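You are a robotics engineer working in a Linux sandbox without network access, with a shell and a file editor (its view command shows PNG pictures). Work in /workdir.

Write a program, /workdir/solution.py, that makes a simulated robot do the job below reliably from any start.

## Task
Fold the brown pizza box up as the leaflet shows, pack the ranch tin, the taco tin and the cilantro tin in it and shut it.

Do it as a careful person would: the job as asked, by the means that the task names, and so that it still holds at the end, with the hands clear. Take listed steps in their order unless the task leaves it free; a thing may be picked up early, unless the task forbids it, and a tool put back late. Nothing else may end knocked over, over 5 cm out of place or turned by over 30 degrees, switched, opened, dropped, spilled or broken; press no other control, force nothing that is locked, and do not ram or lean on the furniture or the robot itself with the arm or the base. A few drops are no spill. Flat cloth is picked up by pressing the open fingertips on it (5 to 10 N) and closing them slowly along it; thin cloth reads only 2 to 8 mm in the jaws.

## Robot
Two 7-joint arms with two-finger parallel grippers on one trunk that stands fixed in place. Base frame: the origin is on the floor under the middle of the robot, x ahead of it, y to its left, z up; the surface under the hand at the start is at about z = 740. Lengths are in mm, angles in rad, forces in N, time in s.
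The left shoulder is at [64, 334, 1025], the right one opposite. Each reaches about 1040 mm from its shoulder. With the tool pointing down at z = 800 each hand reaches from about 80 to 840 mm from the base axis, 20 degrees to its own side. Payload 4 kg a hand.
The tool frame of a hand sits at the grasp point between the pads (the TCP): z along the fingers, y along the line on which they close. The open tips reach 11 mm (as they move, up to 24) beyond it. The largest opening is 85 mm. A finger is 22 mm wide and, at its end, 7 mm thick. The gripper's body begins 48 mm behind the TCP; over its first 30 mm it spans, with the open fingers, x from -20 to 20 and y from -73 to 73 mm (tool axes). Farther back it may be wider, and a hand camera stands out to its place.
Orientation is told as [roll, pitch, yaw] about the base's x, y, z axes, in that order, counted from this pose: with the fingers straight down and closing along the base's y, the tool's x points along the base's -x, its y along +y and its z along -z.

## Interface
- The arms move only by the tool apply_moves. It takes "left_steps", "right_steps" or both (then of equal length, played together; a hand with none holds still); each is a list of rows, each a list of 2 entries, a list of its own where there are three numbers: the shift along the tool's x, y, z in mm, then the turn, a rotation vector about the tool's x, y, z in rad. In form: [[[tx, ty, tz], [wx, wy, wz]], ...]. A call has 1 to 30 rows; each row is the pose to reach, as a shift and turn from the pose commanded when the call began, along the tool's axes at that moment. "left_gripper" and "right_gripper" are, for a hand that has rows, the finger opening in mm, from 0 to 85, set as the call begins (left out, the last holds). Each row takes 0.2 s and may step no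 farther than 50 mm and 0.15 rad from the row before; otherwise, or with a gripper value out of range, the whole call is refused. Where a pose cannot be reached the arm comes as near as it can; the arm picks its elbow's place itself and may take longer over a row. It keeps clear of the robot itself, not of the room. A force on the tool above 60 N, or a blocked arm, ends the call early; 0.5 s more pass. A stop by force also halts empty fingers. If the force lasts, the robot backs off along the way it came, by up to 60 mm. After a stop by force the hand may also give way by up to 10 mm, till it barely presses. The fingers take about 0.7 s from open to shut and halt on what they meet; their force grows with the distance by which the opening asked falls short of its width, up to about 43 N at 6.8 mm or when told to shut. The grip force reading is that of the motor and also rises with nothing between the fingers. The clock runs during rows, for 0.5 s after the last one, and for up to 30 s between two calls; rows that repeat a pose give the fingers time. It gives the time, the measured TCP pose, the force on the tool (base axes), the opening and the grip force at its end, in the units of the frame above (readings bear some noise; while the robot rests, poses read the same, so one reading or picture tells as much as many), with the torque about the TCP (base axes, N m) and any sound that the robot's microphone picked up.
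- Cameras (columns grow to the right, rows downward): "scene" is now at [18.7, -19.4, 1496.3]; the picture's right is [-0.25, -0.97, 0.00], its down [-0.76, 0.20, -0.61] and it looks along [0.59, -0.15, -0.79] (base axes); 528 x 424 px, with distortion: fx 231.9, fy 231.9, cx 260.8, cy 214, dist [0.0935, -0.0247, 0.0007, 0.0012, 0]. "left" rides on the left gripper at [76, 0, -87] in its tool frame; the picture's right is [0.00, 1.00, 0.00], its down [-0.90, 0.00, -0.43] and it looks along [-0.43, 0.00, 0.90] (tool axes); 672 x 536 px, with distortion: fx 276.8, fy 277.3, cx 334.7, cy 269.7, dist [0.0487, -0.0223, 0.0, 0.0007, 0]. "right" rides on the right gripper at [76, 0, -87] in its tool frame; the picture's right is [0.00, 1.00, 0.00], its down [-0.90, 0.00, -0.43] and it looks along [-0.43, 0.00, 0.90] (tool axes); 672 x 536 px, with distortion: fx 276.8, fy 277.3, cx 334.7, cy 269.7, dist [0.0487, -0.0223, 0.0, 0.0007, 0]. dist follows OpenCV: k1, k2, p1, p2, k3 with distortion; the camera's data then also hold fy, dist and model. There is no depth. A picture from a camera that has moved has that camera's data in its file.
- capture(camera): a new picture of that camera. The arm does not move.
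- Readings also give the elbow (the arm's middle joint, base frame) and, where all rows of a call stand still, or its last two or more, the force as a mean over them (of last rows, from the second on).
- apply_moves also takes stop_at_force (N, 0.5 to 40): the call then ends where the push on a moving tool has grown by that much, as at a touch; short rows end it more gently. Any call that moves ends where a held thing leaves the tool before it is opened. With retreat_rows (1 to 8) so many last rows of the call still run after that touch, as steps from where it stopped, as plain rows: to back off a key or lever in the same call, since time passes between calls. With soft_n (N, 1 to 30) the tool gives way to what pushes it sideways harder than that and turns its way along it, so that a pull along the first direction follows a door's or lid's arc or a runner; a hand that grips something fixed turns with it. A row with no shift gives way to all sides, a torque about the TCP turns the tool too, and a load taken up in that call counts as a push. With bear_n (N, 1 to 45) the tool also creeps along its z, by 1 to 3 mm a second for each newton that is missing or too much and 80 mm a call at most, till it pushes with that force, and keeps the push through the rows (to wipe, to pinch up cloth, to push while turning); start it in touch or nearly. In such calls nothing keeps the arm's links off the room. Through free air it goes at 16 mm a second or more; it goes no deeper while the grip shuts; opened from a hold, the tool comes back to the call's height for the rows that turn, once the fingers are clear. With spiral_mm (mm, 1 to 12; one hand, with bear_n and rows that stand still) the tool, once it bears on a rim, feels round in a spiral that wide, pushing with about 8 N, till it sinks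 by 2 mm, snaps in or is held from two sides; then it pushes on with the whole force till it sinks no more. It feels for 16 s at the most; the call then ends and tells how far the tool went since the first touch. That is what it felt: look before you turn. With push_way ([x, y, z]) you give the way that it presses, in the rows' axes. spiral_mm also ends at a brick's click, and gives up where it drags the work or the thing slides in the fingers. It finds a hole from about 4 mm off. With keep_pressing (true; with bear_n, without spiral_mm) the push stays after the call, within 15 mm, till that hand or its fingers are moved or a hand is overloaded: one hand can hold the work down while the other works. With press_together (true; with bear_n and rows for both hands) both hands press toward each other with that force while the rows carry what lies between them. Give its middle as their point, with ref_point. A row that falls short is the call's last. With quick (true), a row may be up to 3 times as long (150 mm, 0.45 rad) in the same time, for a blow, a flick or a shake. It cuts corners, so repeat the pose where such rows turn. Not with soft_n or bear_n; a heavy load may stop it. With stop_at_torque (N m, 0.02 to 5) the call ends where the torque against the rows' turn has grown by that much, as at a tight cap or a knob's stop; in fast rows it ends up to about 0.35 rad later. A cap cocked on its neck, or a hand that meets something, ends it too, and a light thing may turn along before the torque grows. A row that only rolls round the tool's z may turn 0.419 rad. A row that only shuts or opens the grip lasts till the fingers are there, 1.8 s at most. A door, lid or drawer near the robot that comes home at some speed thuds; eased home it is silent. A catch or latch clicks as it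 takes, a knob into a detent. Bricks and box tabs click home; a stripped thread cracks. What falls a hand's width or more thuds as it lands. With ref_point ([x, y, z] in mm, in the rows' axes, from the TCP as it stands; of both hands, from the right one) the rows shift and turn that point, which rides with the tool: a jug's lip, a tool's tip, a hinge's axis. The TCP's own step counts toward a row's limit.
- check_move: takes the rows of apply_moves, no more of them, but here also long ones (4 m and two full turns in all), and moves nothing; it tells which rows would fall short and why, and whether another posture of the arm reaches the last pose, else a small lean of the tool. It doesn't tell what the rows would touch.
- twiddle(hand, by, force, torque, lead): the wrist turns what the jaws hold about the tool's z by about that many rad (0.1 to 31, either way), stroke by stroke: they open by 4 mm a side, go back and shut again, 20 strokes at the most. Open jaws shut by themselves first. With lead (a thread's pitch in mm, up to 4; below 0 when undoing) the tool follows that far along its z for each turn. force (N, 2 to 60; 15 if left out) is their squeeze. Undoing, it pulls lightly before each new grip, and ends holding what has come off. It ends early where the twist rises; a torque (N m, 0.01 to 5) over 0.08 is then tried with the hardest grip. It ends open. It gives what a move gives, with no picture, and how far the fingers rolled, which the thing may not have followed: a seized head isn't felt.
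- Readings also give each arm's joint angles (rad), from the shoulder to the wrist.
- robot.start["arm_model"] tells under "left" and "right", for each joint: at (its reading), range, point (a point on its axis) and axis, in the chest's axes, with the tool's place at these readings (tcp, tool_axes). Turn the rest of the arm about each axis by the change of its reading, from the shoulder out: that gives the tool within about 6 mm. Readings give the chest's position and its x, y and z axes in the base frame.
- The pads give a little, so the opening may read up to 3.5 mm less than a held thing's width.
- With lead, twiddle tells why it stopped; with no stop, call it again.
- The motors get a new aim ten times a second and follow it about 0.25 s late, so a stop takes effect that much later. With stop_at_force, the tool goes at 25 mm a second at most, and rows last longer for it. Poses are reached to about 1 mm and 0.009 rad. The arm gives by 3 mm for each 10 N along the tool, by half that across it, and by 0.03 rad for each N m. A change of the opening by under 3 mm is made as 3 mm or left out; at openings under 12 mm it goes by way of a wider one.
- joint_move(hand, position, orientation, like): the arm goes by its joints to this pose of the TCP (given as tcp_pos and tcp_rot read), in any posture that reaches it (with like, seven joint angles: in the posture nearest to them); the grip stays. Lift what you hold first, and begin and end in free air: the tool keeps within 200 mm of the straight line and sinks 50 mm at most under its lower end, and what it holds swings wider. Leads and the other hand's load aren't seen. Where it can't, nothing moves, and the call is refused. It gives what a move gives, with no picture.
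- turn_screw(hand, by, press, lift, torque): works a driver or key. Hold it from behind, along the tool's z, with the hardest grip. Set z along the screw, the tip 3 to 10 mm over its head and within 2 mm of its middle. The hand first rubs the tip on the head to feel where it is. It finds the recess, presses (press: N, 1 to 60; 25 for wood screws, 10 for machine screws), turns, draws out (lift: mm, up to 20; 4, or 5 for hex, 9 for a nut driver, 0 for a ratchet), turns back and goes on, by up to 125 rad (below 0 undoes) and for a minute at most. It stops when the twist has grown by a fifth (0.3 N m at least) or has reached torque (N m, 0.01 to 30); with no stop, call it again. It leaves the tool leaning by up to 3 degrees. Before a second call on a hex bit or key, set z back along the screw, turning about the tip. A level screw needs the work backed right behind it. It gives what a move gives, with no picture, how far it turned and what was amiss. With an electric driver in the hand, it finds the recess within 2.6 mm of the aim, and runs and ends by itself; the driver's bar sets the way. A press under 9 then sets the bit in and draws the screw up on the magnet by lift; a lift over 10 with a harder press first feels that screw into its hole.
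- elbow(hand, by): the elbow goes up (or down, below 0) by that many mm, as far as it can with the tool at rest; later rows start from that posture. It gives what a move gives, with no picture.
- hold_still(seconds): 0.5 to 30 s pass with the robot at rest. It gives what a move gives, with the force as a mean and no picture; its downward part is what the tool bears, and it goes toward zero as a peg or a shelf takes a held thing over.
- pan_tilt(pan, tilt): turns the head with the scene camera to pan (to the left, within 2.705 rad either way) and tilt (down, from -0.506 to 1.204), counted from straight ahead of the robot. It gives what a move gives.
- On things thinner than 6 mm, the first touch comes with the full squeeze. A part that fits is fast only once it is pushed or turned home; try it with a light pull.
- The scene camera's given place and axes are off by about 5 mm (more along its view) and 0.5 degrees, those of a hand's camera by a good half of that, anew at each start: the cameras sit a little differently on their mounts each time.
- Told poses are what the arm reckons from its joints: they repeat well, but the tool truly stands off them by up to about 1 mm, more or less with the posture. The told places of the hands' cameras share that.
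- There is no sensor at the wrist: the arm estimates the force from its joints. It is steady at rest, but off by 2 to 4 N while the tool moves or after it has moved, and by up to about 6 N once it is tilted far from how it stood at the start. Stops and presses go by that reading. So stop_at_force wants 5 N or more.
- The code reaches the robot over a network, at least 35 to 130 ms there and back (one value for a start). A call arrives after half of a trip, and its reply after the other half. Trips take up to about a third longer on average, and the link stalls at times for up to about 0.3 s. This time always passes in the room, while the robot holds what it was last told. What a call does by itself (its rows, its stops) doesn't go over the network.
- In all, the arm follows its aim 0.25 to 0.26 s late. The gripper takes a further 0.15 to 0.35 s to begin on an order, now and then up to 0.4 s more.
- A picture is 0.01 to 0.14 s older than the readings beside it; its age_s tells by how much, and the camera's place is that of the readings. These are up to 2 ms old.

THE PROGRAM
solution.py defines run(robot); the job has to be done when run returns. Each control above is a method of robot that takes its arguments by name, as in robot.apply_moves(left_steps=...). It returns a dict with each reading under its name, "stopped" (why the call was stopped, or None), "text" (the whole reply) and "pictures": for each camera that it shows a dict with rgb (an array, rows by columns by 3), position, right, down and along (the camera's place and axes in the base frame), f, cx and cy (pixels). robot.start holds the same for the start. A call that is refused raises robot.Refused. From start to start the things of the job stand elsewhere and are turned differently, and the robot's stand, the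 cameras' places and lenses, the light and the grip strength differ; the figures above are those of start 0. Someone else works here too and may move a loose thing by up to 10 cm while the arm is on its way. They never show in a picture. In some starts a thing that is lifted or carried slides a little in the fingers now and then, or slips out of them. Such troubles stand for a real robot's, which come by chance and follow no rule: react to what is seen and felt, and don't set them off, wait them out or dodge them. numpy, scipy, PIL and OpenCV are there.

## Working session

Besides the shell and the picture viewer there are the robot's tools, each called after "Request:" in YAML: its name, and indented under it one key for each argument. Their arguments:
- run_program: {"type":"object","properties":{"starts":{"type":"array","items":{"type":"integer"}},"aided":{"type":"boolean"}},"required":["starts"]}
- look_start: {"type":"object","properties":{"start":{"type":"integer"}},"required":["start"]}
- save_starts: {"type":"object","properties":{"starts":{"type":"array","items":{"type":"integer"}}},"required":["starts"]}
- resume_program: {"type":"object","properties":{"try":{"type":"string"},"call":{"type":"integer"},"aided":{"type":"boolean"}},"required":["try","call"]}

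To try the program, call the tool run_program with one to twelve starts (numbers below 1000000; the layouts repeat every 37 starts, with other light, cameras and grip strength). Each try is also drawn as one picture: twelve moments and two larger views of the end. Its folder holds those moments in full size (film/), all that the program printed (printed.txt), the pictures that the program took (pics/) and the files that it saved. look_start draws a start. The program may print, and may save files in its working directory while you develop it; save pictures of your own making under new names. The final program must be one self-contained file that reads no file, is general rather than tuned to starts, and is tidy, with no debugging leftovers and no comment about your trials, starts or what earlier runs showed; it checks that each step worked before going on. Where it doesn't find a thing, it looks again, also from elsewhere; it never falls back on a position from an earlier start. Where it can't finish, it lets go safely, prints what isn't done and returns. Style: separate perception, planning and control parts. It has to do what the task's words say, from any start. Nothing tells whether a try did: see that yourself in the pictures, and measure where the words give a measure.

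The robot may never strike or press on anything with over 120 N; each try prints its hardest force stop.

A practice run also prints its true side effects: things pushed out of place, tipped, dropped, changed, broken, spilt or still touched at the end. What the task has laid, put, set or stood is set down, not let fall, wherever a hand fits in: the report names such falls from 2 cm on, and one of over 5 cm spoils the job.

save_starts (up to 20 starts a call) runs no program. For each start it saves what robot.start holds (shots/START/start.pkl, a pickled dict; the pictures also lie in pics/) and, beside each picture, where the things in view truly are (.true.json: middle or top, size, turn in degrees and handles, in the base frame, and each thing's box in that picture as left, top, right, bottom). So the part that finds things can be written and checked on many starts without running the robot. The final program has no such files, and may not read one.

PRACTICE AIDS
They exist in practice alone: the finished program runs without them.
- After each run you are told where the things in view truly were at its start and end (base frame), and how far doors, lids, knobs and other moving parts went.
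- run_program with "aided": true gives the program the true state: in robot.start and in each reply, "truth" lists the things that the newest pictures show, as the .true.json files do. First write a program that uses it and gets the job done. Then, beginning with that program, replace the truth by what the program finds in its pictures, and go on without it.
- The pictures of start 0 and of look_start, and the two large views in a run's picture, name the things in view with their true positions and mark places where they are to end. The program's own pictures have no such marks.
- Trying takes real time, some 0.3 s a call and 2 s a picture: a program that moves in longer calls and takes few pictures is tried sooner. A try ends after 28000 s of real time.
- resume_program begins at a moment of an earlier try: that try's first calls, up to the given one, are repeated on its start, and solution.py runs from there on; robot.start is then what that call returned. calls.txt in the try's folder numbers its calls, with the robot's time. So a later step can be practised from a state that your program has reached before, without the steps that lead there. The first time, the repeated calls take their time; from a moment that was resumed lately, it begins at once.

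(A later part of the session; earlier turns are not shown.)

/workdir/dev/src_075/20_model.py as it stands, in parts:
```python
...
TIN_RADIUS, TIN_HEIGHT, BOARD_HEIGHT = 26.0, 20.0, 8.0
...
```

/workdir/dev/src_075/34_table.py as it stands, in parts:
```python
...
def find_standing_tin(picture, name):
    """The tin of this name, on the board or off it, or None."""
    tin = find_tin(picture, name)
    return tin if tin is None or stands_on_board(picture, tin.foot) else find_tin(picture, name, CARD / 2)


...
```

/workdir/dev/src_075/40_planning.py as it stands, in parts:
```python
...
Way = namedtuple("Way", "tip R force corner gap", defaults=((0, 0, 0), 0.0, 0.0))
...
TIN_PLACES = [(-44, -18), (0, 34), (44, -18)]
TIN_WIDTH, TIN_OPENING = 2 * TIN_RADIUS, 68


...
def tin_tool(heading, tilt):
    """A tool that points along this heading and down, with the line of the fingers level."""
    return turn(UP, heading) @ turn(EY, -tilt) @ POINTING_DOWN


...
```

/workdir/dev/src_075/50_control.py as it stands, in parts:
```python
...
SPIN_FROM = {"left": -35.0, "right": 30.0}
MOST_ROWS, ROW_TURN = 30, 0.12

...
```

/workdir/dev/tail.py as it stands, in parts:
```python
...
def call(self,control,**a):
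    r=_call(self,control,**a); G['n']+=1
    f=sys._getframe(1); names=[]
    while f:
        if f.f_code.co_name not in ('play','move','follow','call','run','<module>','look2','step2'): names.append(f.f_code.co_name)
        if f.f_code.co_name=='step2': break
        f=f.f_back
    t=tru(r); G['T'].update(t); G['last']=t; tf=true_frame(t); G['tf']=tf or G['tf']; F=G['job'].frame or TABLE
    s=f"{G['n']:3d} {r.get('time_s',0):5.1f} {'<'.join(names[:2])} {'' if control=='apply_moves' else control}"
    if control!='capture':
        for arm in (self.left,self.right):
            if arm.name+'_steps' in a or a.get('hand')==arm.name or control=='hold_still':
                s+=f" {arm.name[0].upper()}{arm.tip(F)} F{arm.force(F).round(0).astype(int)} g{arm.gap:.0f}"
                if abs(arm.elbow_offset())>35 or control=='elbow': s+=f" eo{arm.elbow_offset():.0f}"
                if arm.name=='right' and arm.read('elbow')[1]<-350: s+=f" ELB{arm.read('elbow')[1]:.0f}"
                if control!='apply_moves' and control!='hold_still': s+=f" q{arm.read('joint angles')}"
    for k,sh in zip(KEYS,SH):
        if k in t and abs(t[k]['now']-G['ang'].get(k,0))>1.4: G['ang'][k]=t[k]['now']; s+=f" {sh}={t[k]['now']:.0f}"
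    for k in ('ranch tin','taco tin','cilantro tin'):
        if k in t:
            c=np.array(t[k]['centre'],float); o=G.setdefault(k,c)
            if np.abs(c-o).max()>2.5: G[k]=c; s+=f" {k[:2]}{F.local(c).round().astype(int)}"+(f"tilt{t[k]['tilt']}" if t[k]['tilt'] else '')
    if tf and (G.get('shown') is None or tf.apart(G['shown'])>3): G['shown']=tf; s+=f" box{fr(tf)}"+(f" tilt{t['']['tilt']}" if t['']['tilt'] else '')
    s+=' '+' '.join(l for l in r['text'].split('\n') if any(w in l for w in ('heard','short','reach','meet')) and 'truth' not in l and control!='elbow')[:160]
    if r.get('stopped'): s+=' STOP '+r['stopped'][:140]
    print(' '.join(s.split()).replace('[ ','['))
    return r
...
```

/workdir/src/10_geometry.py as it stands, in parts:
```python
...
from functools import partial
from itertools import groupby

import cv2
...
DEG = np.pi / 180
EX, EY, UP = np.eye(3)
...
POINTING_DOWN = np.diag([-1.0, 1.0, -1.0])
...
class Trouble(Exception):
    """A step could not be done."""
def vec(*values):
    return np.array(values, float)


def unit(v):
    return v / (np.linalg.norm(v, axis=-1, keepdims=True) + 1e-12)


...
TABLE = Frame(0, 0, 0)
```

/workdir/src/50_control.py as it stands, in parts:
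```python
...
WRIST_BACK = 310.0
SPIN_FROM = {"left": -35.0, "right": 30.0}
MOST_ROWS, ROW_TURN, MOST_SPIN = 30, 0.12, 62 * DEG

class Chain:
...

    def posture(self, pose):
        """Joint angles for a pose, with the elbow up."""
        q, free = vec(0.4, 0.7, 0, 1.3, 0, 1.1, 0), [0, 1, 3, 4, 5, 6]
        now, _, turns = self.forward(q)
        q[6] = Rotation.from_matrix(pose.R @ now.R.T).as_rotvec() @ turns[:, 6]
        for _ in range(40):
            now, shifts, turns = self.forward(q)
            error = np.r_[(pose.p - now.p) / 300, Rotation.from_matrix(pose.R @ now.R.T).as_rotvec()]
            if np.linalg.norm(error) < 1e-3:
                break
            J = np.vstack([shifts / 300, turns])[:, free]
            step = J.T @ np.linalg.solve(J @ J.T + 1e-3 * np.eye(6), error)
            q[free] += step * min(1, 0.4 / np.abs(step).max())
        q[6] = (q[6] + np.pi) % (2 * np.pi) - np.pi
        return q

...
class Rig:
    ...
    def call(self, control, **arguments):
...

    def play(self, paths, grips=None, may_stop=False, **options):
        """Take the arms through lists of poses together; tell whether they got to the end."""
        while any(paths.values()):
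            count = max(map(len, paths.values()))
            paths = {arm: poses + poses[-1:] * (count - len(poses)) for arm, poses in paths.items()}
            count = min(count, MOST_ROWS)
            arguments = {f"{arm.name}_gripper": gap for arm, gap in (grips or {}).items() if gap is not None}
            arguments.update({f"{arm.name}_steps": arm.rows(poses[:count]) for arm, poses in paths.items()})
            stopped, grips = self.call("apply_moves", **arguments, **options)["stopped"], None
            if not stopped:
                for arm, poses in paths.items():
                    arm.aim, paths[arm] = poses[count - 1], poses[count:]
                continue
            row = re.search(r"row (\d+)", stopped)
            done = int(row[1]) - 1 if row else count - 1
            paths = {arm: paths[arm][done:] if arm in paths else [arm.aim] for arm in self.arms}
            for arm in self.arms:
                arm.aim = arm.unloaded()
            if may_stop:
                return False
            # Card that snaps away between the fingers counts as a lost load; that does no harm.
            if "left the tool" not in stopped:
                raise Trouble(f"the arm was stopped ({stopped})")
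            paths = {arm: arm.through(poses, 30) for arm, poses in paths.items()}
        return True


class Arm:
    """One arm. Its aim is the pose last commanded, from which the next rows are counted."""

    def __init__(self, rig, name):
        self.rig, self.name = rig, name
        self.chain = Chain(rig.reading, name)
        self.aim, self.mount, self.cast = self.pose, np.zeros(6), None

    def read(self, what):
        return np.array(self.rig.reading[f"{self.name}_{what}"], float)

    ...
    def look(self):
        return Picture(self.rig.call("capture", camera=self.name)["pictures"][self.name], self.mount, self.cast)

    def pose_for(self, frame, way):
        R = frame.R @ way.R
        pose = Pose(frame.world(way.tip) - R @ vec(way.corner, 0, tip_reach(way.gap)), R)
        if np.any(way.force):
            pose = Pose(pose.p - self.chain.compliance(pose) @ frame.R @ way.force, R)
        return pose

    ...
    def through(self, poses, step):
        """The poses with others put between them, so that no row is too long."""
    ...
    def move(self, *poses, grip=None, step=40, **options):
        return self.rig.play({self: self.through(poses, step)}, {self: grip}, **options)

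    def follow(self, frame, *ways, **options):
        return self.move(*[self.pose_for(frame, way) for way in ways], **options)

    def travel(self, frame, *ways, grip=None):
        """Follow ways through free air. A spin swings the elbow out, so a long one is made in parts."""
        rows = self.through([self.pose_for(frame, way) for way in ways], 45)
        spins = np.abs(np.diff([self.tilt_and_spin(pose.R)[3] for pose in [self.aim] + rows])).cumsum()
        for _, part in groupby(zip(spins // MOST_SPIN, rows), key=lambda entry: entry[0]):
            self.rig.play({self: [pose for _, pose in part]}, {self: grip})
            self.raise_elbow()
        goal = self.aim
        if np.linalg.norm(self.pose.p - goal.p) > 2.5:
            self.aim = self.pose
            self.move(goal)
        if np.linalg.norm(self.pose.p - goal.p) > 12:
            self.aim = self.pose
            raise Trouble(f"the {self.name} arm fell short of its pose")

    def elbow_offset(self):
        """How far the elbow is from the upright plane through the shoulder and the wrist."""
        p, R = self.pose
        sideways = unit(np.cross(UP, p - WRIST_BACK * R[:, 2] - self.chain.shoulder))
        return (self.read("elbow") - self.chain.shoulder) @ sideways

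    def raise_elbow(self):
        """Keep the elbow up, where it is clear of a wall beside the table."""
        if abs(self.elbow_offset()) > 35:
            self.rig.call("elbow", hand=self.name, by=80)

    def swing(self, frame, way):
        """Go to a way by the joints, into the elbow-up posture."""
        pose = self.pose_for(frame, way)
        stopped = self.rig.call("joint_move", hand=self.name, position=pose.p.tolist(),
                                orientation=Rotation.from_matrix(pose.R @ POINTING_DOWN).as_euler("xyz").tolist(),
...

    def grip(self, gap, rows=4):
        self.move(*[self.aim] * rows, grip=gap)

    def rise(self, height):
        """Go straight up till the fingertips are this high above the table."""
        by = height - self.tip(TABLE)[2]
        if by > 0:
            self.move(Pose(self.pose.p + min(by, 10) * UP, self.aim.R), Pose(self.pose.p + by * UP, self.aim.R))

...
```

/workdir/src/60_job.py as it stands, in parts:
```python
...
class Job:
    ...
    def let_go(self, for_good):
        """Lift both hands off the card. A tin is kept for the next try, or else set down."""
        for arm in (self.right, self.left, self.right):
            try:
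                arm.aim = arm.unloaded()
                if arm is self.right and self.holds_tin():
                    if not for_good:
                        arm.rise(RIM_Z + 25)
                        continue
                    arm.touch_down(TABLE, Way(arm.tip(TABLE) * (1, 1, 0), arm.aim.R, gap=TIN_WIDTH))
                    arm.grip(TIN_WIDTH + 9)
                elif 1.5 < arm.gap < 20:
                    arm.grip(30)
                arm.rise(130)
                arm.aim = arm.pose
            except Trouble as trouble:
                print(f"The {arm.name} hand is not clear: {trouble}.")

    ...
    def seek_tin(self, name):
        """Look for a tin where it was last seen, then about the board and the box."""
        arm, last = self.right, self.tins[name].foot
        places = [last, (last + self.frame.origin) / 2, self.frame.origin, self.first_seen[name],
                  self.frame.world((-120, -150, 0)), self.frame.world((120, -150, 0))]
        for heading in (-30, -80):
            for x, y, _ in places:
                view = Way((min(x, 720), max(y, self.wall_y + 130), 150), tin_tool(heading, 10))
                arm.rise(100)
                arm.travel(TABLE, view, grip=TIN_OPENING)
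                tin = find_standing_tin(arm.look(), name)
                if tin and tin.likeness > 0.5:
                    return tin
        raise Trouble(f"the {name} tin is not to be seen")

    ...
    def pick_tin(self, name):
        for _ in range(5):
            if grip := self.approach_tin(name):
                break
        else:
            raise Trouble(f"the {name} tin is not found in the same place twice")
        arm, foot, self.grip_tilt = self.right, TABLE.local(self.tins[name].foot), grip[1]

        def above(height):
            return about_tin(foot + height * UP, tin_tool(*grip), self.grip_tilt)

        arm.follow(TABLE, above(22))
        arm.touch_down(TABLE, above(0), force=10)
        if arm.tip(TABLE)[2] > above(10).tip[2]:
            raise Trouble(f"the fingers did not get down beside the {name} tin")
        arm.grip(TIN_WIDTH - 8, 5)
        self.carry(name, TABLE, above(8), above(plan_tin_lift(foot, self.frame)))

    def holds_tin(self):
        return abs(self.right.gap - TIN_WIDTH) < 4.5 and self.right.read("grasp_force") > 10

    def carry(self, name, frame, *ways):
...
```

Request:
resume_program:
  try: "runs/076_start16"
  call: 218
  aided: true

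```text
start 16: the program ran to its end; ended at 610 s after 100 calls; force stops 0; side effects: none; picture: runs/077_start16/film.png
truly, at the start (base frame, mm): brown pizza box middle [628.0, -28.0, 741.0], turned 24.0 degrees; ranch tin middle [664.0, -414.0, 758.0], turned -65.0 degrees; brown pizza box inside top [627.0, -26.0, 743.0], turned 24.0 degrees; taco tin middle [734.0, -356.0, 758.0], turned -58.0 degrees; cilantro tin middle [820.0, -326.0, 758.0], turned -51.0 degrees; brown pizza box left back ear middle [477.0, 26.0, 741.0], turned to 0.0 degrees (shut 90.0, open 0.0); brown pizza box left lid wing middle [441.0, 130.0, 741.0], turned to 0.0 degrees (shut 90.0, open 0.0); brown pizza box left side middle [522.0, -75.0, 741.0], turned to 0.0 degrees (shut 90.0, open 0.0); brown pizza box back wall middle [582.0, 74.0, 741.0], turned to -0.0 degrees (shut 90.0, open 0.0); brown pizza box lid middle [539.0, 171.0, 741.0], turned to 0.0 degrees (shut 90.0, open 0.0); brown pizza box left front ear middle [568.0, -178.0, 741.0], turned to -0.0 degrees (shut 90.0, open 0.0); brown pizza box lid flap middle [498.0, 263.0, 741.0], turned to 0.0 degrees (shut 90.0, open 0.0); brown pizza box right back ear middle [688.0, 121.0, 741.0], turned to 0.0 degrees (shut 90.0, open 0.0); brown pizza box right lid wing middle [634.0, 217.0, 741.0], turned to 0.0 degrees (shut 90.0, open 0.0); brown pizza box front wall middle [673.0, -129.0, 741.0], turned to -0.0 degrees (shut 90.0, open 0.0); brown pizza box right side middle [734.0, 20.0, 741.0], turned to 0.0 degrees (shut 90.0, open 0.0)
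truly, at the end (base frame, mm): brown pizza box middle [495.0, -77.0, 741.0], turned 0.0 degrees; ranch tin middle [450.0, -95.0, 753.0], turned -5.0 degrees; brown pizza box inside top [495.0, -75.0, 743.0], turned 0.0 degrees; taco tin middle [495.0, -38.0, 753.0], turned 2.0 degrees; cilantro tin middle [533.0, -95.0, 753.0], turned -22.0 degrees; brown pizza box wall top middle [495.0, -160.0, 791.0], turned to 84.7 degrees (shut 90.0, open 0.0); brown pizza box lid flap middle [493.0, 183.0, 880.0], turned to 62.8 degrees (shut 90.0, open 0.0); brown pizza box inner wall middle [495.0, -156.0, 767.0], turned to 94.5 degrees (shut 90.0, open 0.0); brown pizza box front wall middle [495.0, -164.0, 766.0], turned to 89.4 degrees (shut 90.0, open 0.0); brown pizza box left front ear middle [433.0, -160.0, 766.0], turned to 89.6 degrees (shut 90.0, open 0.0); brown pizza box right front ear middle [557.0, -160.0, 765.0], turned to 89.6 degrees (shut 90.0, open 0.0); brown pizza box right side middle [586.0, -76.0, 766.0], turned to 91.3 degrees (shut 90.0, open 0.0); brown pizza box left side middle [403.0, -77.0, 766.0], turned to 90.1 degrees (shut 90.0, open 0.0); brown pizza box right back ear middle [558.0, 4.0, 765.0], turned to 96.7 degrees (shut 90.0, open 0.0); brown pizza box left back ear middle [430.0, 3.0, 766.0], turned to 96.1 degrees (shut 90.0, open 0.0); brown pizza box back wall middle [494.0, 31.0, 754.0], turned to 31.5 degrees (shut 90.0, open 0.0)
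truly, parts that move: brown pizza box left back ear turns from 90 (shut) to 0 (open) degrees: 0 at the start, -59.8 to 171.8 on the way, 96.1 at the end; brown pizza box left lid wing turns from 90 (shut) to 0 (open) degrees: 0 at the start, 0 to 164.8 on the way, 95.6 at the end; brown pizza box left side turns from 90 (shut) to 0 (open) degrees: 0 at the start, -0.3 to 155.1 on the way, 90.1 at the end; brown pizza box back wall turns from 90 (shut) to 0 (open) degrees: -0 at the start, -0.1 to 31.7 on the way, 31.5 at the end; brown pizza box lid turns from 90 (shut) to 0 (open) degrees: 0 at the start, -1.3 to 16.8 on the way, 3.3 at the end; brown pizza box left front ear turns from 90 (shut) to 0 (open) degrees: -0 at the start, -59.9 to 171.9 on the way, 89.6 at the end; brown pizza box lid flap turns from 90 (shut) to 0 (open) degrees: 0 at the start, 0 to 112.2 on the way, 62.8 at the end; brown pizza box right back ear turns from 90 (shut) to 0 (open) degrees: 0 at the start, -68 to 172 on the way, 96.7 at the end
```

```bash
cd /workdir; ./L | cut -c1-150 | head -120
```

```text
/workdir/runs/077_start16
== 11 packing the ranch tin call 218
219 453.6 rise<seek_tin R[0.5 -82.8 100.1] F[0 -1 1] g36 Ns=90 Fs=91 Nfe=90 Ffe=90 Nbe=96 Fbe=97 fw=89 top=85 in=94 bw=32 flap=63 box(495.1,-75.9,0.3)
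220 456.2 travel<seek_tin R[63.6 -155.3 125.7] F[-1 -3 1] g68 eo-48 lid=3 Nw=96 Fw=96
221 457.2 raise_elbow<travel elbow R[63.6 -155. 125.4] F[-1 -3 0] g68 eo-48 q[0. 0.6 -0.3 1.6 0.3 0.9 0.6]
222 460.5 travel<seek_tin R[132.5 -235.6 147.1] F[0 -3 0] g68 eo-86 ELB-398
223 462.3 raise_elbow<travel elbow R[132.8 -234.6 147.1] F[-1 -3 0] g68 eo-21 q[0. 0.7 -0.1 1.4 0.2 1. 1.9]
224 463.9 travel<seek_tin R[166.9 -275.7 157.2] F[1 -2 1] g68 eo-41 ELB-369
225 464.9 raise_elbow<travel elbow R[166.9 -275.7 157.7] F[1 -1 1] g68 eo-40 ELB-368 q[-0.1 0.7 -0.2 1.3 0.3 1. 2.4]
226 0.0 look<seek_tin capture
    tin ranch h8.0 [ 664.2 -413.8  748. ] like 0.97 ([664.0, -414.0, 758.0], 0)
    grip (-60, 10) crowding 0.0
227 467.0 travel<approach_tin R[166.4 -338.6 76.2] F[3 -1 0] g68 ELB-368
228 0.0 look<approach_tin capture
    tin taco h8.0 [ 734.4 -354.8  748. ] like 0.94 ([734.0, -356.0, 758.0], 0)
    tin cilantro h8.0 [ 816.5 -327.2  748. ] like 0.77 ([820.0, -326.0, 758.0], 0)
    tin ranch h8.0 [ 663.9 -413.8  748. ] like 0.98 ([664.0, -414.0, 758.0], 0)
229 468.2 travel<approach_tin R[166.4 -338.9 40.3] F[1 -1 0] g68 ELB-368
230 0.0 look<approach_tin capture
    tin taco h8.0 [ 734.8 -354.9  748. ] like 0.94 ([734.0, -356.0, 758.0], 0)
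    tin cilantro h8.0 None ([820.0, -326.0, 758.0], 0)
    tin ranch h8.0 [ 664.1 -414.   748. ] like 0.98 ([664.0, -414.0, 758.0], 0)
231 469.4 pick_tin<pack R[166.2 -339.1 38.2] F[2 -2 2] g68 ELB-368
232 471.4 touch_down<pick_tin R[165.9 -339.6 16.1] F[2 0 1] g68 ELB-369
233 473.4 grip<pick_tin R[166.2 -340.3 13.5] F[1 -1 4] g52 ELB-369
234 474.4 carry<pick_tin R[166.3 -340.3 44.2] F[1 -2 -1] g52 ELB-370 ra[166 -340 49]
235 477.7 carry<place_tin R[-8.4 -134.4 71.8] F[-1 -2 -1] g52 eo-61 ra[-9 -134 76]
236 479.4 carry<place_tin R[-23.4 -9.6 71.8] F[-1 -3 -1] g52 eo-56 ra[-24 -9 76]
237 0.0 look<look capture
    fit (492.7,-75.2,0.2) err(-2.4,0.7,-0.1) q0.68 s31
    tin ranch h67.35313235555334 [472.1 -84.3 807.4] like 0.94 ([472.0, -85.0, 816.0], 0)
238 480.9 carry<place_tin R[-43.2 -18.8 34.5] F[-1 -3 2] g52 eo-48 ra[-44 -19 39]
239 483.4 touch_down<place_tin R[-42.9 -17.6 8.7] F[0 -2 2] g52 eo-43 ra[-44 -18 13] STOP stopped in row 9 (right hand): the force on the tool changed
240 485.2 grip<place_tin R[-42.7 -18.8 10.7] F[0 -1 0] g61 eo-43
241 486.8 rise<place_tin R[-42.6 -19.2 119.7] F[0 -1 1] g61 eo-60
242 489.4 travel<view_tray R[-32.4 -19.3 118.1] F[-1 -2 0] g0
243 492.1 travel<view_tray R[-21.9 -19.2 122.1] F[0 -1 -1] g0
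244 494.5 travel<view_tray R[-14. -20.1 126. ] F[0 -1 1] g0 eo35
245 495.5 raise_elbow<travel elbow R[-13.7 -20. 126.4] F[0 -1 1] g0 eo35 q[0.6 0.5 0.3 1.8 -0.4 0.8 -0.1]
246 498.1 travel<view_tray R[-3.6 -20.1 130.7] F[-1 -1 0] g0 eo70
247 499.4 raise_elbow<travel elbow R[-3.2 -20.4 130.8] F[-1 0 1] g0 eo46 q[0.6 0.5 0.3 1.7 -0.5 0.9 -1.1]
248 500.8 travel<view_tray R[0.1 -20.2 132.4] F[0 0 0] g0 eo60
249 502.2 raise_elbow<travel elbow R[0.6 -20.3 132.8] F[0 -1 0] g0 eo24 q[0.5 0.5 0.2 1.7 -0.5 0.9 -1.6]
250 0.0 look<look capture
    fit (494.0,-75.4,0.5) err(-1.1,0.5,0.2) q0.80 s56
    tin ranch h3.0 [448.8 -91.2 743. ] like 0.90 ([450.0, -94.0, 753.0], 0)
== 12 packing the taco tin call 250
251 505.2 travel<seek_tin R[56.4 -88.1 144.3] F[0 -1 0] g68
252 508.0 travel<seek_tin R[113. -153.7 148.3] F[-2 -2 1] g68 eo-37
253 508.9 raise_elbow<travel elbow R[113.2 -153.6 148.5] F[-1 -2 1] g68 eo-37 q[0. 0.7 -0.2 1.4 0.1 1. 0.3]
254 511.6 travel<seek_tin R[170.5 -219.7 152.9] F[-1 1 0] g68 eo-67 ELB-380
255 512.8 raise_elbow<travel elbow R[170.3 -220. 153.2] F[0 1 0] g68 eo-53 ELB-366 q[-0.1 0.8 -0.3 1.2 0.3 1.1 1.4]
256 515.2 travel<seek_tin R[221.7 -279.3 157.4] F[1 -1 -1] g68 eo-72 ELB-401
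257 516.4 raise_elbow<travel elbow R[221.8 -279. 157.7] F[1 -2 -1] g68 eo-56 ELB-384 q[-0.2 0.9 -0.4 1. 0.4 1.2 2.4]
258 0.0 look<seek_tin capture
    tin taco h8.0 [ 734.6 -355.4  748. ] like 0.94 ([734.0, -356.0, 758.0], 0)
    grip (-60, 10) crowding 0.0
259 518.6 travel<approach_tin R[237.6 -284.5 76.3] F[-1 -1 2] g68 ELB-355
260 0.0 look<approach_tin capture
    tin cilantro h8.0 [ 820.5 -324.2  748. ] like 0.96 ([820.0, -325.0, 758.0], 0)
    tin taco h8.0 [ 734.2 -355.5  748. ] like 0.95 ([734.0, -356.0, 758.0], 0)
261 519.9 travel<approach_tin R[237.2 -284.7 39.9] F[0 -1 0] g68 ELB-355
262 520.7 travel<approach_tin R[238.3 -282.7 40.5] F[-1 -2 2] g68 ELB-353
263 0.0 look<approach_tin capture
    tin cilantro h8.0 [ 820.6 -324.   748. ] like 0.96 ([820.0, -325.0, 758.0], 0)
    tin taco h8.0 [ 734.3 -355.6  748. ] like 0.95 ([734.0, -356.0, 758.0], 0)
264 521.8 pick_tin<pack R[238.2 -282.7 38.1] F[0 -1 2] g68 ELB-353
265 523.6 touch_down<pick_tin R[238.3 -282.5 16.3] F[0 -3 1] g68 ELB-353
266 525.9 grip<pick_tin R[238.7 -282.9 13.1] F[0 -3 4] g52 ELB-353
267 526.9 carry<pick_tin R[238.3 -283.2 44. ] F[0 -2 0] g52 eo-35 ELB-354 ta[238 -283 49]
268 530.3 carry<place_tin R[-8.8 -134.4 70.5] F[1 -2 0] g52 eo-80 ta[-9 -135 75]
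269 531.9 carry<place_tin R[-23.2 -9.2 70.4] F[-1 -3 0] g52 eo-75 ta[-24 -9 75]
270 0.0 look<look capture
    fit (492.9,-75.4,0.1) err(-2.2,0.5,-0.3) q0.64 s33
    tin ranch h3.0 [452.6 -93.8 743. ] like 0.88 ([450.0, -94.0, 753.0], 0)
    tin taco h65.94601845222549 [470.2 -84.1 805.9] like 0.96 ([470.0, -85.0, 815.0], 0)
271 533.8 carry<place_tin R[1.3 38.4 33. ] F[-1 -2 0] g52 eo-77 ta[1 38 38]
272 536.1 touch_down<place_tin R[2.3 38. 8.3] F[-1 -1 2] g52 eo-74 ta[2 38 13] STOP stopped in row 8 (right hand): the force on the tool changed by as
273 538.0 grip<place_tin R[1.9 38. 10.3] F[-1 -1 1] g62 eo-73
274 540.2 rise<place_tin R[2. 38.1 119.7] F[0 -1 -1] g62 eo-82
275 542.8 travel<view_tray R[2. 25.6 117.1] F[0 -1 -2] g0 eo-49
276 543.7 raise_elbow<travel elbow R[2.1 25.5 117.1] F[0 -1 -1] g0 eo-50 q[0.4 0.6 -0.3 1.7 0.3 0.8 1.3]
277 546.4 travel<view_tray R[1.6 11.3 121.7] F[-1 -2 2] g0
278 548.9 travel<view_tray R[0.8 0.1 126.4] F[-1 -1 -1] g0
279 551.5 travel<view_tray R[-0.2 -13.8 130.4] F[0 0 0] g0 eo52
280 552.4 raise_elbow<travel elbow R[-0.1 -13.9 130.3] F[0 0 0] g0 eo52 q[0.6 0.5 0.4 1.7 -0.5 0.9 -1.1]
281 554.6 travel<view_tray R[-0.2 -19.2 133.5] F[1 1 2] g0 eo70
282 555.9 raise_elbow<travel elbow R[-0.1 -19.2 133.4] F[0 0 1] g0 eo43 q[0.6 0.5 0.3 1.7 -0.5 0.9 -1.5]
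283 0.0 look<look capture
    fit (493.8,-76.2,0.4) err(-1.3,-0.3,0.1) q0.79 s56
    tin taco h3.0 [493.9 -36.9 743. ] like 0.96 ([495.0, -37.0, 753.0], 0)
== 13 packing the cilantro tin call 283
284 558.8 travel<seek_tin R[56.5 -78.3 145. ] F[-3 -2 2] g68
285 561.5 travel<seek_tin R[113.4 -136.4 149.1] F[-1 -1 0] g69
286 564.1 travel<seek_tin R[170.8 -195.8 154.1] F[-1 -1 0] g68 eo-50 ELB-351
287 565.5 raise_elbow<travel elbow R[170.8 -195.3 154.5] F[0 -1 0] g69 eo-15 q[0.1 0.7 -0.1 1.2 0.1 1.1 1.5]
288 567.9 travel<seek_tin R[222.7 -248. 158.6] F[0 -2 3] g68 eo-41 ELB-355
289 568.9 raise_elbow<travel elbow R[222.7 -248. 159.4] F[0 -2 3] g69 eo-40 ELB-354 q[-0.1 0.8 -0.3 1. 0.3 1.2 2.4]
290 0.0 look<seek_tin capture
    tin cilantro h8.0 [ 820.5 -323.9  748. ] like 0.96 ([820.0, -325.0, 758.0], 0)
    grip (-30, 14) crowding 0.0
291 570.5 travel<approach_tin R[324.4 -249.6 77.5] F[0 -1 -1] g68
292 0.0 look<approach_tin capture
    tin cilantro h8.0 [ 821.1 -324.7  748. ] like 0.97 ([820.0, -325.0, 758.0], 0)
293 571.5 travel<approach_tin R[326.5 -250.9 46.5] F[0 -2 1] g69
294 572.4 travel<approach_tin R[323.2 -249.5 36.8] F[0 -1 0] g69
295 0.0 look<approach_tin capture
    tin cilantro h8.0 [ 820.8 -324.5  748. ] like 0.97 ([820.0, -325.0, 758.0], 0)
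296 573.4 pick_tin<pack R[323.7 -250.9 34.6] F[0 -1 1] g69
297 575.2 touch_down<pick_tin R[323.7 -250.2 12.6] F[-1 -1 1] g68
298 577.5 grip<pick_tin R[324.6 -250.5 10.5] F[-2 -2 3] g52
299 578.7 carry<pick_tin R[325.8 -250.7 45. ] F[-2 -1 0] g52 ci[326 -251 53]
300 582.1 carry<place_tin R[-8.8 -135.3 74.7] F[-2 -4 -2] g52 eo-46 ci[-8 -136 82]
301 583.8 carry<place_tin R[-23.2 -9.3 74.9] F[0 -1 0] g52 eo-41 ci[-23 -10 83]
302 0.0 look<look capture
    fit (493.3,-75.5,-0.0) err(-1.8,0.4,-0.3) q0.65 s29
    tin ranch h3.0 [453.4 -93.7 743. ] like 0.88 ([450.0, -94.0, 753.0], 0)
    tin taco h3.0 [494.7 -35.3 743. ] like 0.92 ([495.0, -37.0, 753.0], 0)
    tin cilantro h69.7764577542077 [475.8 -85.  809.8] like 0.97 ([471.0, -86.0, 822.0], 0)
303 585.8 carry<place_tin R[38.5 -18.4 37.7] F[-1 0 2] g52 eo-41 ci[40 -18 45]
```

```bash
cd /workdir && python3 - <<'E'
p='/workdir/src/50_control.py'; s=open(p).read()
old=s[s.index('    def travel(self, frame'):s.index('    def grip(self')]
new='''    def travel(self, frame, *ways, grip=None):
        """Follow ways through free air, and keep the elbow up, away from a wall beside the table."""
        self.follow(frame, *ways, grip=grip, step=45)
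        goal = self.aim
        if np.linalg.norm(self.pose.p - goal.p) > 2.5:
            self.aim = self.pose
            self.move(goal)
        if np.linalg.norm(self.pose.p - goal.p) > 12:
            self.aim = self.pose
            raise Trouble(f"the {self.name} arm fell short of its pose")
        if abs(self.elbow_offset()) > 55:
            self.rig.call("elbow", hand=self.name, by=80)

    def elbow_offset(self):
        """How far the elbow is to the left of the upright plane through the shoulder and the wrist."""
        p, R = self.pose
        leftward = unit(np.cross(UP, p - WRIST_BACK * R[:, 2] - self.chain.shoulder))
        return (self.read("elbow") - self.chain.shoulder) @ leftward

    def swing(self, frame, way, swivel=0.0):
        """Go to a way by the joints: unlike a long spin by rows, that does not swing the elbow out."""
        pose = self.pose_for(frame, way)
        stopped = self.rig.call("joint_move", hand=self.name, position=pose.p.tolist(),
                                orientation=Rotation.from_matrix(pose.R @ POINTING_DOWN).as_euler("xyz").tolist(),
                                like=self.chain.posture(pose, swivel).tolist())["stopped"]
        self.aim = self.pose if stopped else pose
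        if stopped:
            raise Trouble(f"the arm was stopped ({stopped})")

'''
s=s.replace(old,new)
s=s.replace("MOST_ROWS, ROW_TURN, MOST_SPIN = 30, 0.12, 62 * DEG","MOST_ROWS, ROW_TURN = 30, 0.12")
s=s.replace('''    def posture(self, pose):
        """Joint angles for a pose, with the elbow up."""
        q, free = vec(0.4, 0.7, 0, 1.3, 0, 1.1, 0), [0, 1, 3, 4, 5, 6]''','''    def posture(self, pose, swivel=0.0):
        """Joint angles for a pose, with the elbow up and swivelled to the left by so many rad."""
        q, free = vec(0.4, 0.7, swivel, 1.3, 0, 1.1, 0), [0, 1, 3, 4, 5, 6]''')
open(p,'w').write(s)
p='/workdir/src/10_geometry.py'; s=open(p).read()
s=s.replace("from itertools import groupby\n","")
open(p,'w').write(s)
p='/workdir/src/60_job.py'; s=open(p).read()
old=s[s.index('        for heading in (-30, -80):'):s.index('                tin = find_standing_tin(arm.look(), name)')]
new='''        for heading in (-80, -30):
            for x, y, _ in places:
                view = Way((min(x, 720), max(y + 60, self.wall_y + 130), 160), tin_tool(heading, 10))
                arm.rise(130, grip=TIN_OPENING)
                arm.swing(TABLE, view, swivel=0.25)
'''
s=s.replace(old,new)
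open(p,'w').write(s)
E
grep -n "def rise" -A6 src/50_control.py
```

```text
208:    def rise(self, height):
209-        """Go straight up till the fingertips are this high above the table."""
210-        by = height - self.tip(TABLE)[2]
211-        if by > 0:
212-            self.move(Pose(self.pose.p + min(by, 10) * UP, self.aim.R), Pose(self.pose.p + by * UP, self.aim.R))
213-
214-    def touch_down(self, frame, way, force=7):
```

```bash
cd /workdir && python3 - <<'E'
p='/workdir/src/60_job.py'; s=open(p).read()
s=s.replace('''                arm.rise(130, grip=TIN_OPENING)
''','')
s=s.replace('''        for heading in (-80, -30):
''','''        arm.rise(130)
        arm.grip(TIN_OPENING)
        for heading in (-80, -30):
''')
open(p,'w').write(s)
E
./build dev 11 14 runs/076_start16/state_11_218.json
```

```text
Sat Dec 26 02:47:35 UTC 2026
```

Request:
resume_program:
  try: "runs/076_start16"
  call: 218
  aided: true

```text
start 16: the program ran to its end; ended at 593 s after 71 calls; force stops 0; side effects: none; picture: runs/078_start16/film.png
truly, at the start (base frame, mm): brown pizza box middle [628.0, -28.0, 741.0], turned 24.0 degrees; ranch tin middle [664.0, -414.0, 758.0], turned -65.0 degrees; brown pizza box inside top [627.0, -26.0, 743.0], turned 24.0 degrees; taco tin middle [734.0, -356.0, 758.0], turned -58.0 degrees; cilantro tin middle [820.0, -326.0, 758.0], turned -51.0 degrees; brown pizza box left back ear middle [477.0, 26.0, 741.0], turned to 0.0 degrees (shut 90.0, open 0.0); brown pizza box left lid wing middle [441.0, 130.0, 741.0], turned to 0.0 degrees (shut 90.0, open 0.0); brown pizza box left side middle [522.0, -75.0, 741.0], turned to 0.0 degrees (shut 90.0, open 0.0); brown pizza box back wall middle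 [582.0, 74.0, 741.0], turned to -0.0 degrees (shut 90.0, open 0.0); brown pizza box lid middle [539.0, 171.0, 741.0], turned to 0.0 degrees (shut 90.0, open 0.0); brown pizza box left front ear middle [568.0, -178.0, 741.0], turned to -0.0 degrees (shut 90.0, open 0.0); brown pizza box lid flap middle [498.0, 263.0, 741.0], turned to 0.0 degrees (shut 90.0, open 0.0); brown pizza box right back ear middle [688.0, 121.0, 741.0], turned to 0.0 degrees (shut 90.0, open 0.0); brown pizza box right lid wing middle [634.0, 217.0, 741.0], turned to 0.0 degrees (shut 90.0, open 0.0); brown pizza box front wall middle [673.0, -129.0, 741.0], turned to -0.0 degrees (shut 90.0, open 0.0); brown pizza box right side middle [734.0, 20.0, 741.0], turned to 0.0 degrees (shut 90.0, open 0.0)
truly, at the end (base frame, mm): brown pizza box middle [495.0, -76.0, 741.0], turned 0.0 degrees; ranch tin middle [451.0, -97.0, 753.0], turned -6.0 degrees; brown pizza box inside top [495.0, -75.0, 743.0], turned 0.0 degrees; taco tin middle [492.0, -37.0, 753.0], turned 2.0 degrees; cilantro tin middle [533.0, -92.0, 753.0], turned -21.0 degrees; brown pizza box wall top middle [495.0, -160.0, 791.0], turned to 84.7 degrees (shut 90.0, open 0.0); brown pizza box lid flap middle [493.0, 183.0, 880.0], turned to 62.8 degrees (shut 90.0, open 0.0); brown pizza box inner wall middle [495.0, -156.0, 767.0], turned to 94.5 degrees (shut 90.0, open 0.0); brown pizza box front wall middle [495.0, -163.0, 766.0], turned to 89.4 degrees (shut 90.0, open 0.0); brown pizza box left side middle [403.0, -77.0, 766.0], turned to 90.1 degrees (shut 90.0, open 0.0); brown pizza box right side middle [586.0, -76.0, 766.0], turned to 91.3 degrees (shut 90.0, open 0.0); brown pizza box left back ear middle [430.0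, 4.0, 766.0], turned to 96.1 degrees (shut 90.0, open 0.0); brown pizza box right back ear middle [558.0, 4.0, 765.0], turned to 96.7 degrees (shut 90.0, open 0.0); brown pizza box back wall middle [494.0, 31.0, 754.0], turned to 31.5 degrees (shut 90.0, open 0.0); brown pizza box lid middle [493.0, 119.0, 814.0], turned to 3.3 degrees (shut 90.0, open 0.0); brown pizza box right lid wing middle [579.0, 111.0, 831.0], turned to 95.9 degrees (shut 90.0, open 0.0)
truly, parts that move: brown pizza box left back ear turns from 90 (shut) to 0 (open) degrees: 0 at the start, 0 to 96.1 on the way, 96.1 at the end; brown pizza box left lid wing turns from 90 (shut) to 0 (open) degrees: 0 at the start, 0 to 95.6 on the way, 95.6 at the end; brown pizza box left side turns from 90 (shut) to 0 (open) degrees: 0 at the start, 0 to 90.1 on the way, 90.1 at the end; brown pizza box back wall turns from 90 (shut) to 0 (open) degrees: -0 at the start, -0 to 31.5 on the way, 31.5 at the end; brown pizza box lid turns from 90 (shut) to 0 (open) degrees: 0 at the start, 0 to 3.3 on the way, 3.3 at the end; brown pizza box left front ear turns from 90 (shut) to 0 (open) degrees: -0 at the start, -0 to 89.6 on the way, 89.6 at the end; brown pizza box lid flap turns from 90 (shut) to 0 (open) degrees: 0 at the start, 0 to 62.8 on the way, 62.8 at the end; brown pizza box right back ear turns from 90 (shut) to 0 (open) degrees: 0 at the start, 0 to 96.7 on the way, 96.7 at the end
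```

```bash
cd /workdir; ./L | cut -c1-150 | grep -v "capture\|    tin \(taco\|cil\|ran\).*h8" | head -80
```

```text
/workdir/runs/078_start16
== 11 packing the ranch tin call 218
219 453.6 rise<seek_tin R[0.9 -82.2 130.2] F[0 -2 -1] g36 Ns=90 Fs=91 Ffe=90 Nbe=96 Fbe=97 fw=89 top=85 in=94 bw=32 lid=3 flap=63 box(495.1,-75.9,0.3)
220 455.7 grip<seek_tin R[0.9 -82. 136.1] F[1 -2 -1] g68
221 462.7 swing<seek_tin joint_move R[167.3 -275.3 165.9] F[-1 -3 -1] g68 q[0.2 0.8 0.2 1.1 0. 1.2 1.7] Nw=96 Fw=96
    grip (-60, 10) crowding 0.0
223 465.3 travel<approach_tin R[166. -339.7 76.8] F[-2 -2 0] g68
225 466.5 travel<approach_tin R[166.3 -339.6 42. ] F[1 -2 -1] g68
227 467.6 pick_tin<pack R[166.4 -339.4 38.2] F[0 -3 0] g68
228 469.5 touch_down<pick_tin R[166.2 -339. 16.2] F[2 -3 2] g68
229 471.7 grip<pick_tin R[166.3 -339.7 12.5] F[2 -3 2] g52
230 472.8 carry<pick_tin R[166.6 -339.7 45. ] F[1 -4 -2] g52 ra[166 -340 51]
Trouble with packing the ranch tin: the ranch tin is not safe in the fingers.
231 474.1 rise<let_go R[165.2 -343.4 129.6] F[1 -3 0] g52 ra[165 -344 131]
== 11 packing the ranch tin call 231
232 477.3 carry<place_tin R[-24.6 -14.3 70.8] F[0 -1 1] g52 ra[-24 -14 72]tilt1
    fit (493.0,-75.0,0.4) err(-2.1,0.9,0.1) q0.69 s30
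    tin ranch h66.3459464511737 [469.3 -89.7 806.3] like 0.89 ([471.0, -90.0, 812.0], 1)
234 478.9 carry<place_tin R[-42.1 -22.2 33.9] F[0 -1 0] g52 ra[-42 -23 35]tilt1
235 481.2 touch_down<place_tin R[-41.8 -22.1 12.1] F[0 -2 1] g52 ra[-42 -22 13] STOP stopped in row 9 (right hand): the force on the tool changed by a
236 483.1 grip<place_tin R[-42.1 -22.1 14.1] F[0 -2 0] g61
237 484.6 rise<place_tin R[-42.5 -22.3 120.2] F[0 -2 -1] g61
238 491.3 travel<view_tray R[-12.1 -19.9 127.4] F[-1 1 0] g0 eo70
239 494.5 travel<view_tray R[-0.1 -19.5 133. ] F[0 -1 1] g0 eo119
240 496.0 travel<view_tray elbow R[-0.2 -19.5 132.9] F[0 0 1] g0 eo71 q[0.7 0.6 0.5 1.7 -0.6 1. -1.4]
    fit (493.9,-75.8,0.5) err(-1.2,0.1,0.2) q0.79 s55
    tin ranch h3.0 [450.2 -94.4 743. ] like 0.90 ([451.0, -97.0, 753.0], 0)
== 12 packing the taco tin call 241
242 498.5 grip<seek_tin R[-1.3 -20.5 139.5] F[0 0 1] g68 eo70
243 508.3 swing<seek_tin joint_move R[224.8 -219. 167.5] F[-2 -2 1] g68 q[0.2 1. 0.2 0.7 0. 1.4 1.7]
    grip (-60, 10) crowding 0.0
245 510.1 travel<approach_tin R[238.8 -281.8 76.8] F[0 -1 0] g68
247 511.3 travel<approach_tin R[237.6 -282. 39.4] F[-1 0 -1] g68
249 512.3 pick_tin<pack R[238.6 -282.3 37.7] F[0 1 1] g68
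250 514.2 touch_down<pick_tin R[238.5 -281.9 15. ] F[0 -1 3] g68
251 516.4 grip<pick_tin R[238.7 -282.5 13. ] F[0 -1 5] g52
252 517.6 carry<pick_tin R[237.9 -281.9 44. ] F[0 0 0] g52 ta[238 -281 49]
253 520.9 carry<place_tin R[-9. -135. 71.7] F[-2 -3 0] g52 ta[-10 -135 77]
254 522.7 carry<place_tin R[-24.4 -9.3 71. ] F[-1 -2 0] g52 ta[-25 -10 76]
    fit (492.8,-75.1,0.4) err(-2.3,0.8,0.1) q0.66 s32
    tin ranch h3.0 [453.8 -96.9 743. ] like 0.88 ([451.0, -97.0, 753.0], 0)
    tin taco h66.63167121888587 [469.2 -84.6 806.6] like 0.98 ([469.0, -85.0, 816.0], 0)
256 524.4 carry<place_tin R[0.2 37.8 34.5] F[0 -1 0] g52 ta[-1 37 39]
257 526.9 touch_down<place_tin R[0.5 37.8 8.3] F[1 0 1] g52 ta[-1 38 13] STOP stopped in row 9 (right hand): the force on the tool changed by as much 
258 528.8 grip<place_tin R[0.3 37.9 10.4] F[1 0 1] g62
259 530.2 rise<place_tin R[-0.4 38. 119.9] F[1 -3 0] g62
260 536.9 travel<view_tray R[0.1 -2.9 127.3] F[0 -1 -1] g0 eo80
261 539.9 travel<view_tray R[-0.2 -19.5 132.9] F[0 0 0] g0 eo123
262 541.8 travel<view_tray elbow R[-0.2 -19.6 132.2] F[0 0 0] g0 eo38 q[0.5 0.5 0.3 1.7 -0.5 0.9 -1.5]
    fit (493.9,-76.0,0.4) err(-1.2,-0.1,0.1) q0.79 s56
    tin taco h3.0 [491.5 -36.6 743. ] like 0.96 ([492.0, -37.0, 753.0], 0)
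== 13 packing the cilantro tin call 263
264 544.5 grip<seek_tin R[-1.3 -20.4 139.6] F[0 0 0] g68 eo38
265 554.4 swing<seek_tin joint_move R[225. -187.7 167.5] F[1 0 1] g69 q[0.3 1. 0.2 0.7 -0. 1.5 1.6]
    grip (-30, 14) crowding 0.0
267 557.2 travel<approach_tin R[325.8 -250.2 76.9] F[1 -1 1] g69
269 558.2 travel<approach_tin R[326.9 -249.7 43.9] F[0 -1 1] g69
270 559.1 travel<approach_tin R[324.5 -250.8 38. ] F[-1 -2 2] g69
272 560.2 pick_tin<pack R[324.7 -250.7 35.7] F[-1 -1 1] g68
273 562.0 touch_down<pick_tin R[324.9 -251.7 14.5] F[0 -1 1] g69
274 564.3 grip<pick_tin R[325.7 -252.2 11. ] F[0 -1 0] g52
275 565.3 carry<pick_tin R[325.5 -250.8 44.8] F[-1 -2 -1] g52 ci[324 -250 52]
276 568.8 carry<place_tin R[-9. -133.4 73.3] F[-1 -3 1] g52 ci[-10 -134 80]
277 570.4 carry<place_tin R[-23.1 -8.5 73.3] F[-1 -2 -1] g52 ci[-24 -9 80]
    fit (492.8,-75.3,0.3) err(-2.3,0.6,-0.0) q0.67 s33
    tin ranch h3.0 [454.5 -96.7 743. ] like 0.87 ([451.0, -97.0, 753.0], 0)
    tin taco h3.0 [491.9 -35.  743. ] like 0.91 ([492.0, -37.0, 753.0], 0)
    tin cilantro h68.16658595725582 [473.6 -83.8 808.2] like 0.97 ([470.0, -85.0, 821.0], 0)
279 572.4 carry<place_tin R[41.6 -17.6 36.8] F[1 -1 1] g52 ci[41 -18 44]
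280 574.8 touch_down<place_tin R[41.3 -16.7 6. ] F[-1 -3 7] g52 ci[40 -17 13]
281 577.1 grip<place_tin R[40.6 -16.7 8. ] F[0 -2 1] g62
282 578.5 rise<place_tin R[40.9 -17.5 116.5] F[-2 -1 0] g62
283 585.3 travel<view_tray R[13. -19.8 123.3] F[0 -1 0] g0 eo97
284 588.5 travel<view_tray R[0.3 -20. 129.5] F[1 -1 -1] g0 eo146
285 589.4 travel<view_tray R[0.5 -19.2 132.2] F[0 0 0] g0 eo145
286 591.5 travel<view_tray elbow R[0.6 -19.5 132.7] F[1 0 1] g0 eo46 q[0.6 0.5 0.3 1.7 -0.6 0.9 -1.5]
    fit (494.1,-75.3,0.4) err(-1.0,0.6,0.1) q0.80 s57
    tin cilantro h3.0 [534.  -87.9 743. ] like 0.87 ([533.0, -92.0, 753.0], 0)
== 14 checking the tins call 287
288 592.5 travel<view_tray R[0.1 -19.6 132.6] F[1 0 1] g0 eo46
```

```bash
cd /workdir && python3 - <<'E'
p='/workdir/src/50_control.py'; s=open(p).read()
s=s.replace('''        self.aim, self.mount, self.cast = self.pose, np.zeros(6), None
''','''        self.aim, self.opening = self.pose, self.gap
        self.mount, self.cast = np.zeros(6), None
''')
s=s.replace('''    def play(self, paths, grips=None, may_stop=False, **options):
        """Take the arms through lists of poses together; tell whether they got to the end."""
''','''    def play(self, paths, grips=None, may_stop=False, **options):
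        """Take the arms through lists of poses together; tell whether they got to the end."""
''')
s=s.replace('''        return self.rig.play({self: self.through(poses, step)}, {self: grip}, **options)
''','''        self.opening = self.opening if grip is None else grip
        return self.rig.play({self: self.through(poses, step)}, {self: grip}, **options)
''')
s=s.replace('"""One arm. Its aim is the pose last commanded, from which the next rows are counted."""','"""One arm. Its aim and opening are what was last commanded; rows are counted from the aim."""')
open(p,'w').write(s)
p='/workdir/src/60_job.py'; s=open(p).read()
s=s.replace('''        return abs(self.right.gap - TIN_WIDTH) < 4.5 and self.right.read("grasp_force") > 10
''','''        return self.right.opening == TIN_GRIP and abs(self.right.gap - TIN_WIDTH) < 4.5
''')
s=s.replace("arm.grip(TIN_WIDTH - 8, 5)","arm.grip(TIN_GRIP, 5)").replace("arm.grip(TIN_WIDTH + 9)","arm.grip(TIN_RELEASE)")
open(p,'w').write(s)
p='/workdir/src/40_planning.py'; s=open(p).read()
s=s.replace("TIN_WIDTH, TIN_OPENING = 2 * TIN_RADIUS, 68\n","TIN_WIDTH = 2 * TIN_RADIUS\nTIN_OPENING, TIN_GRIP, TIN_RELEASE = 68, 44, 61\n")
open(p,'w').write(s)
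p='/workdir/dev/tail.py'; s=open(p).read()
s=s.replace("""g{arm.gap:.0f}"
""","""g{arm.gap:.0f}"+(f"/{arm.read('grasp_force'):.0f}N" if arm.opening==44 else '')
""")
open(p,'w').write(s)
E
./build dev
```

```text
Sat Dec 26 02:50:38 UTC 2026
```

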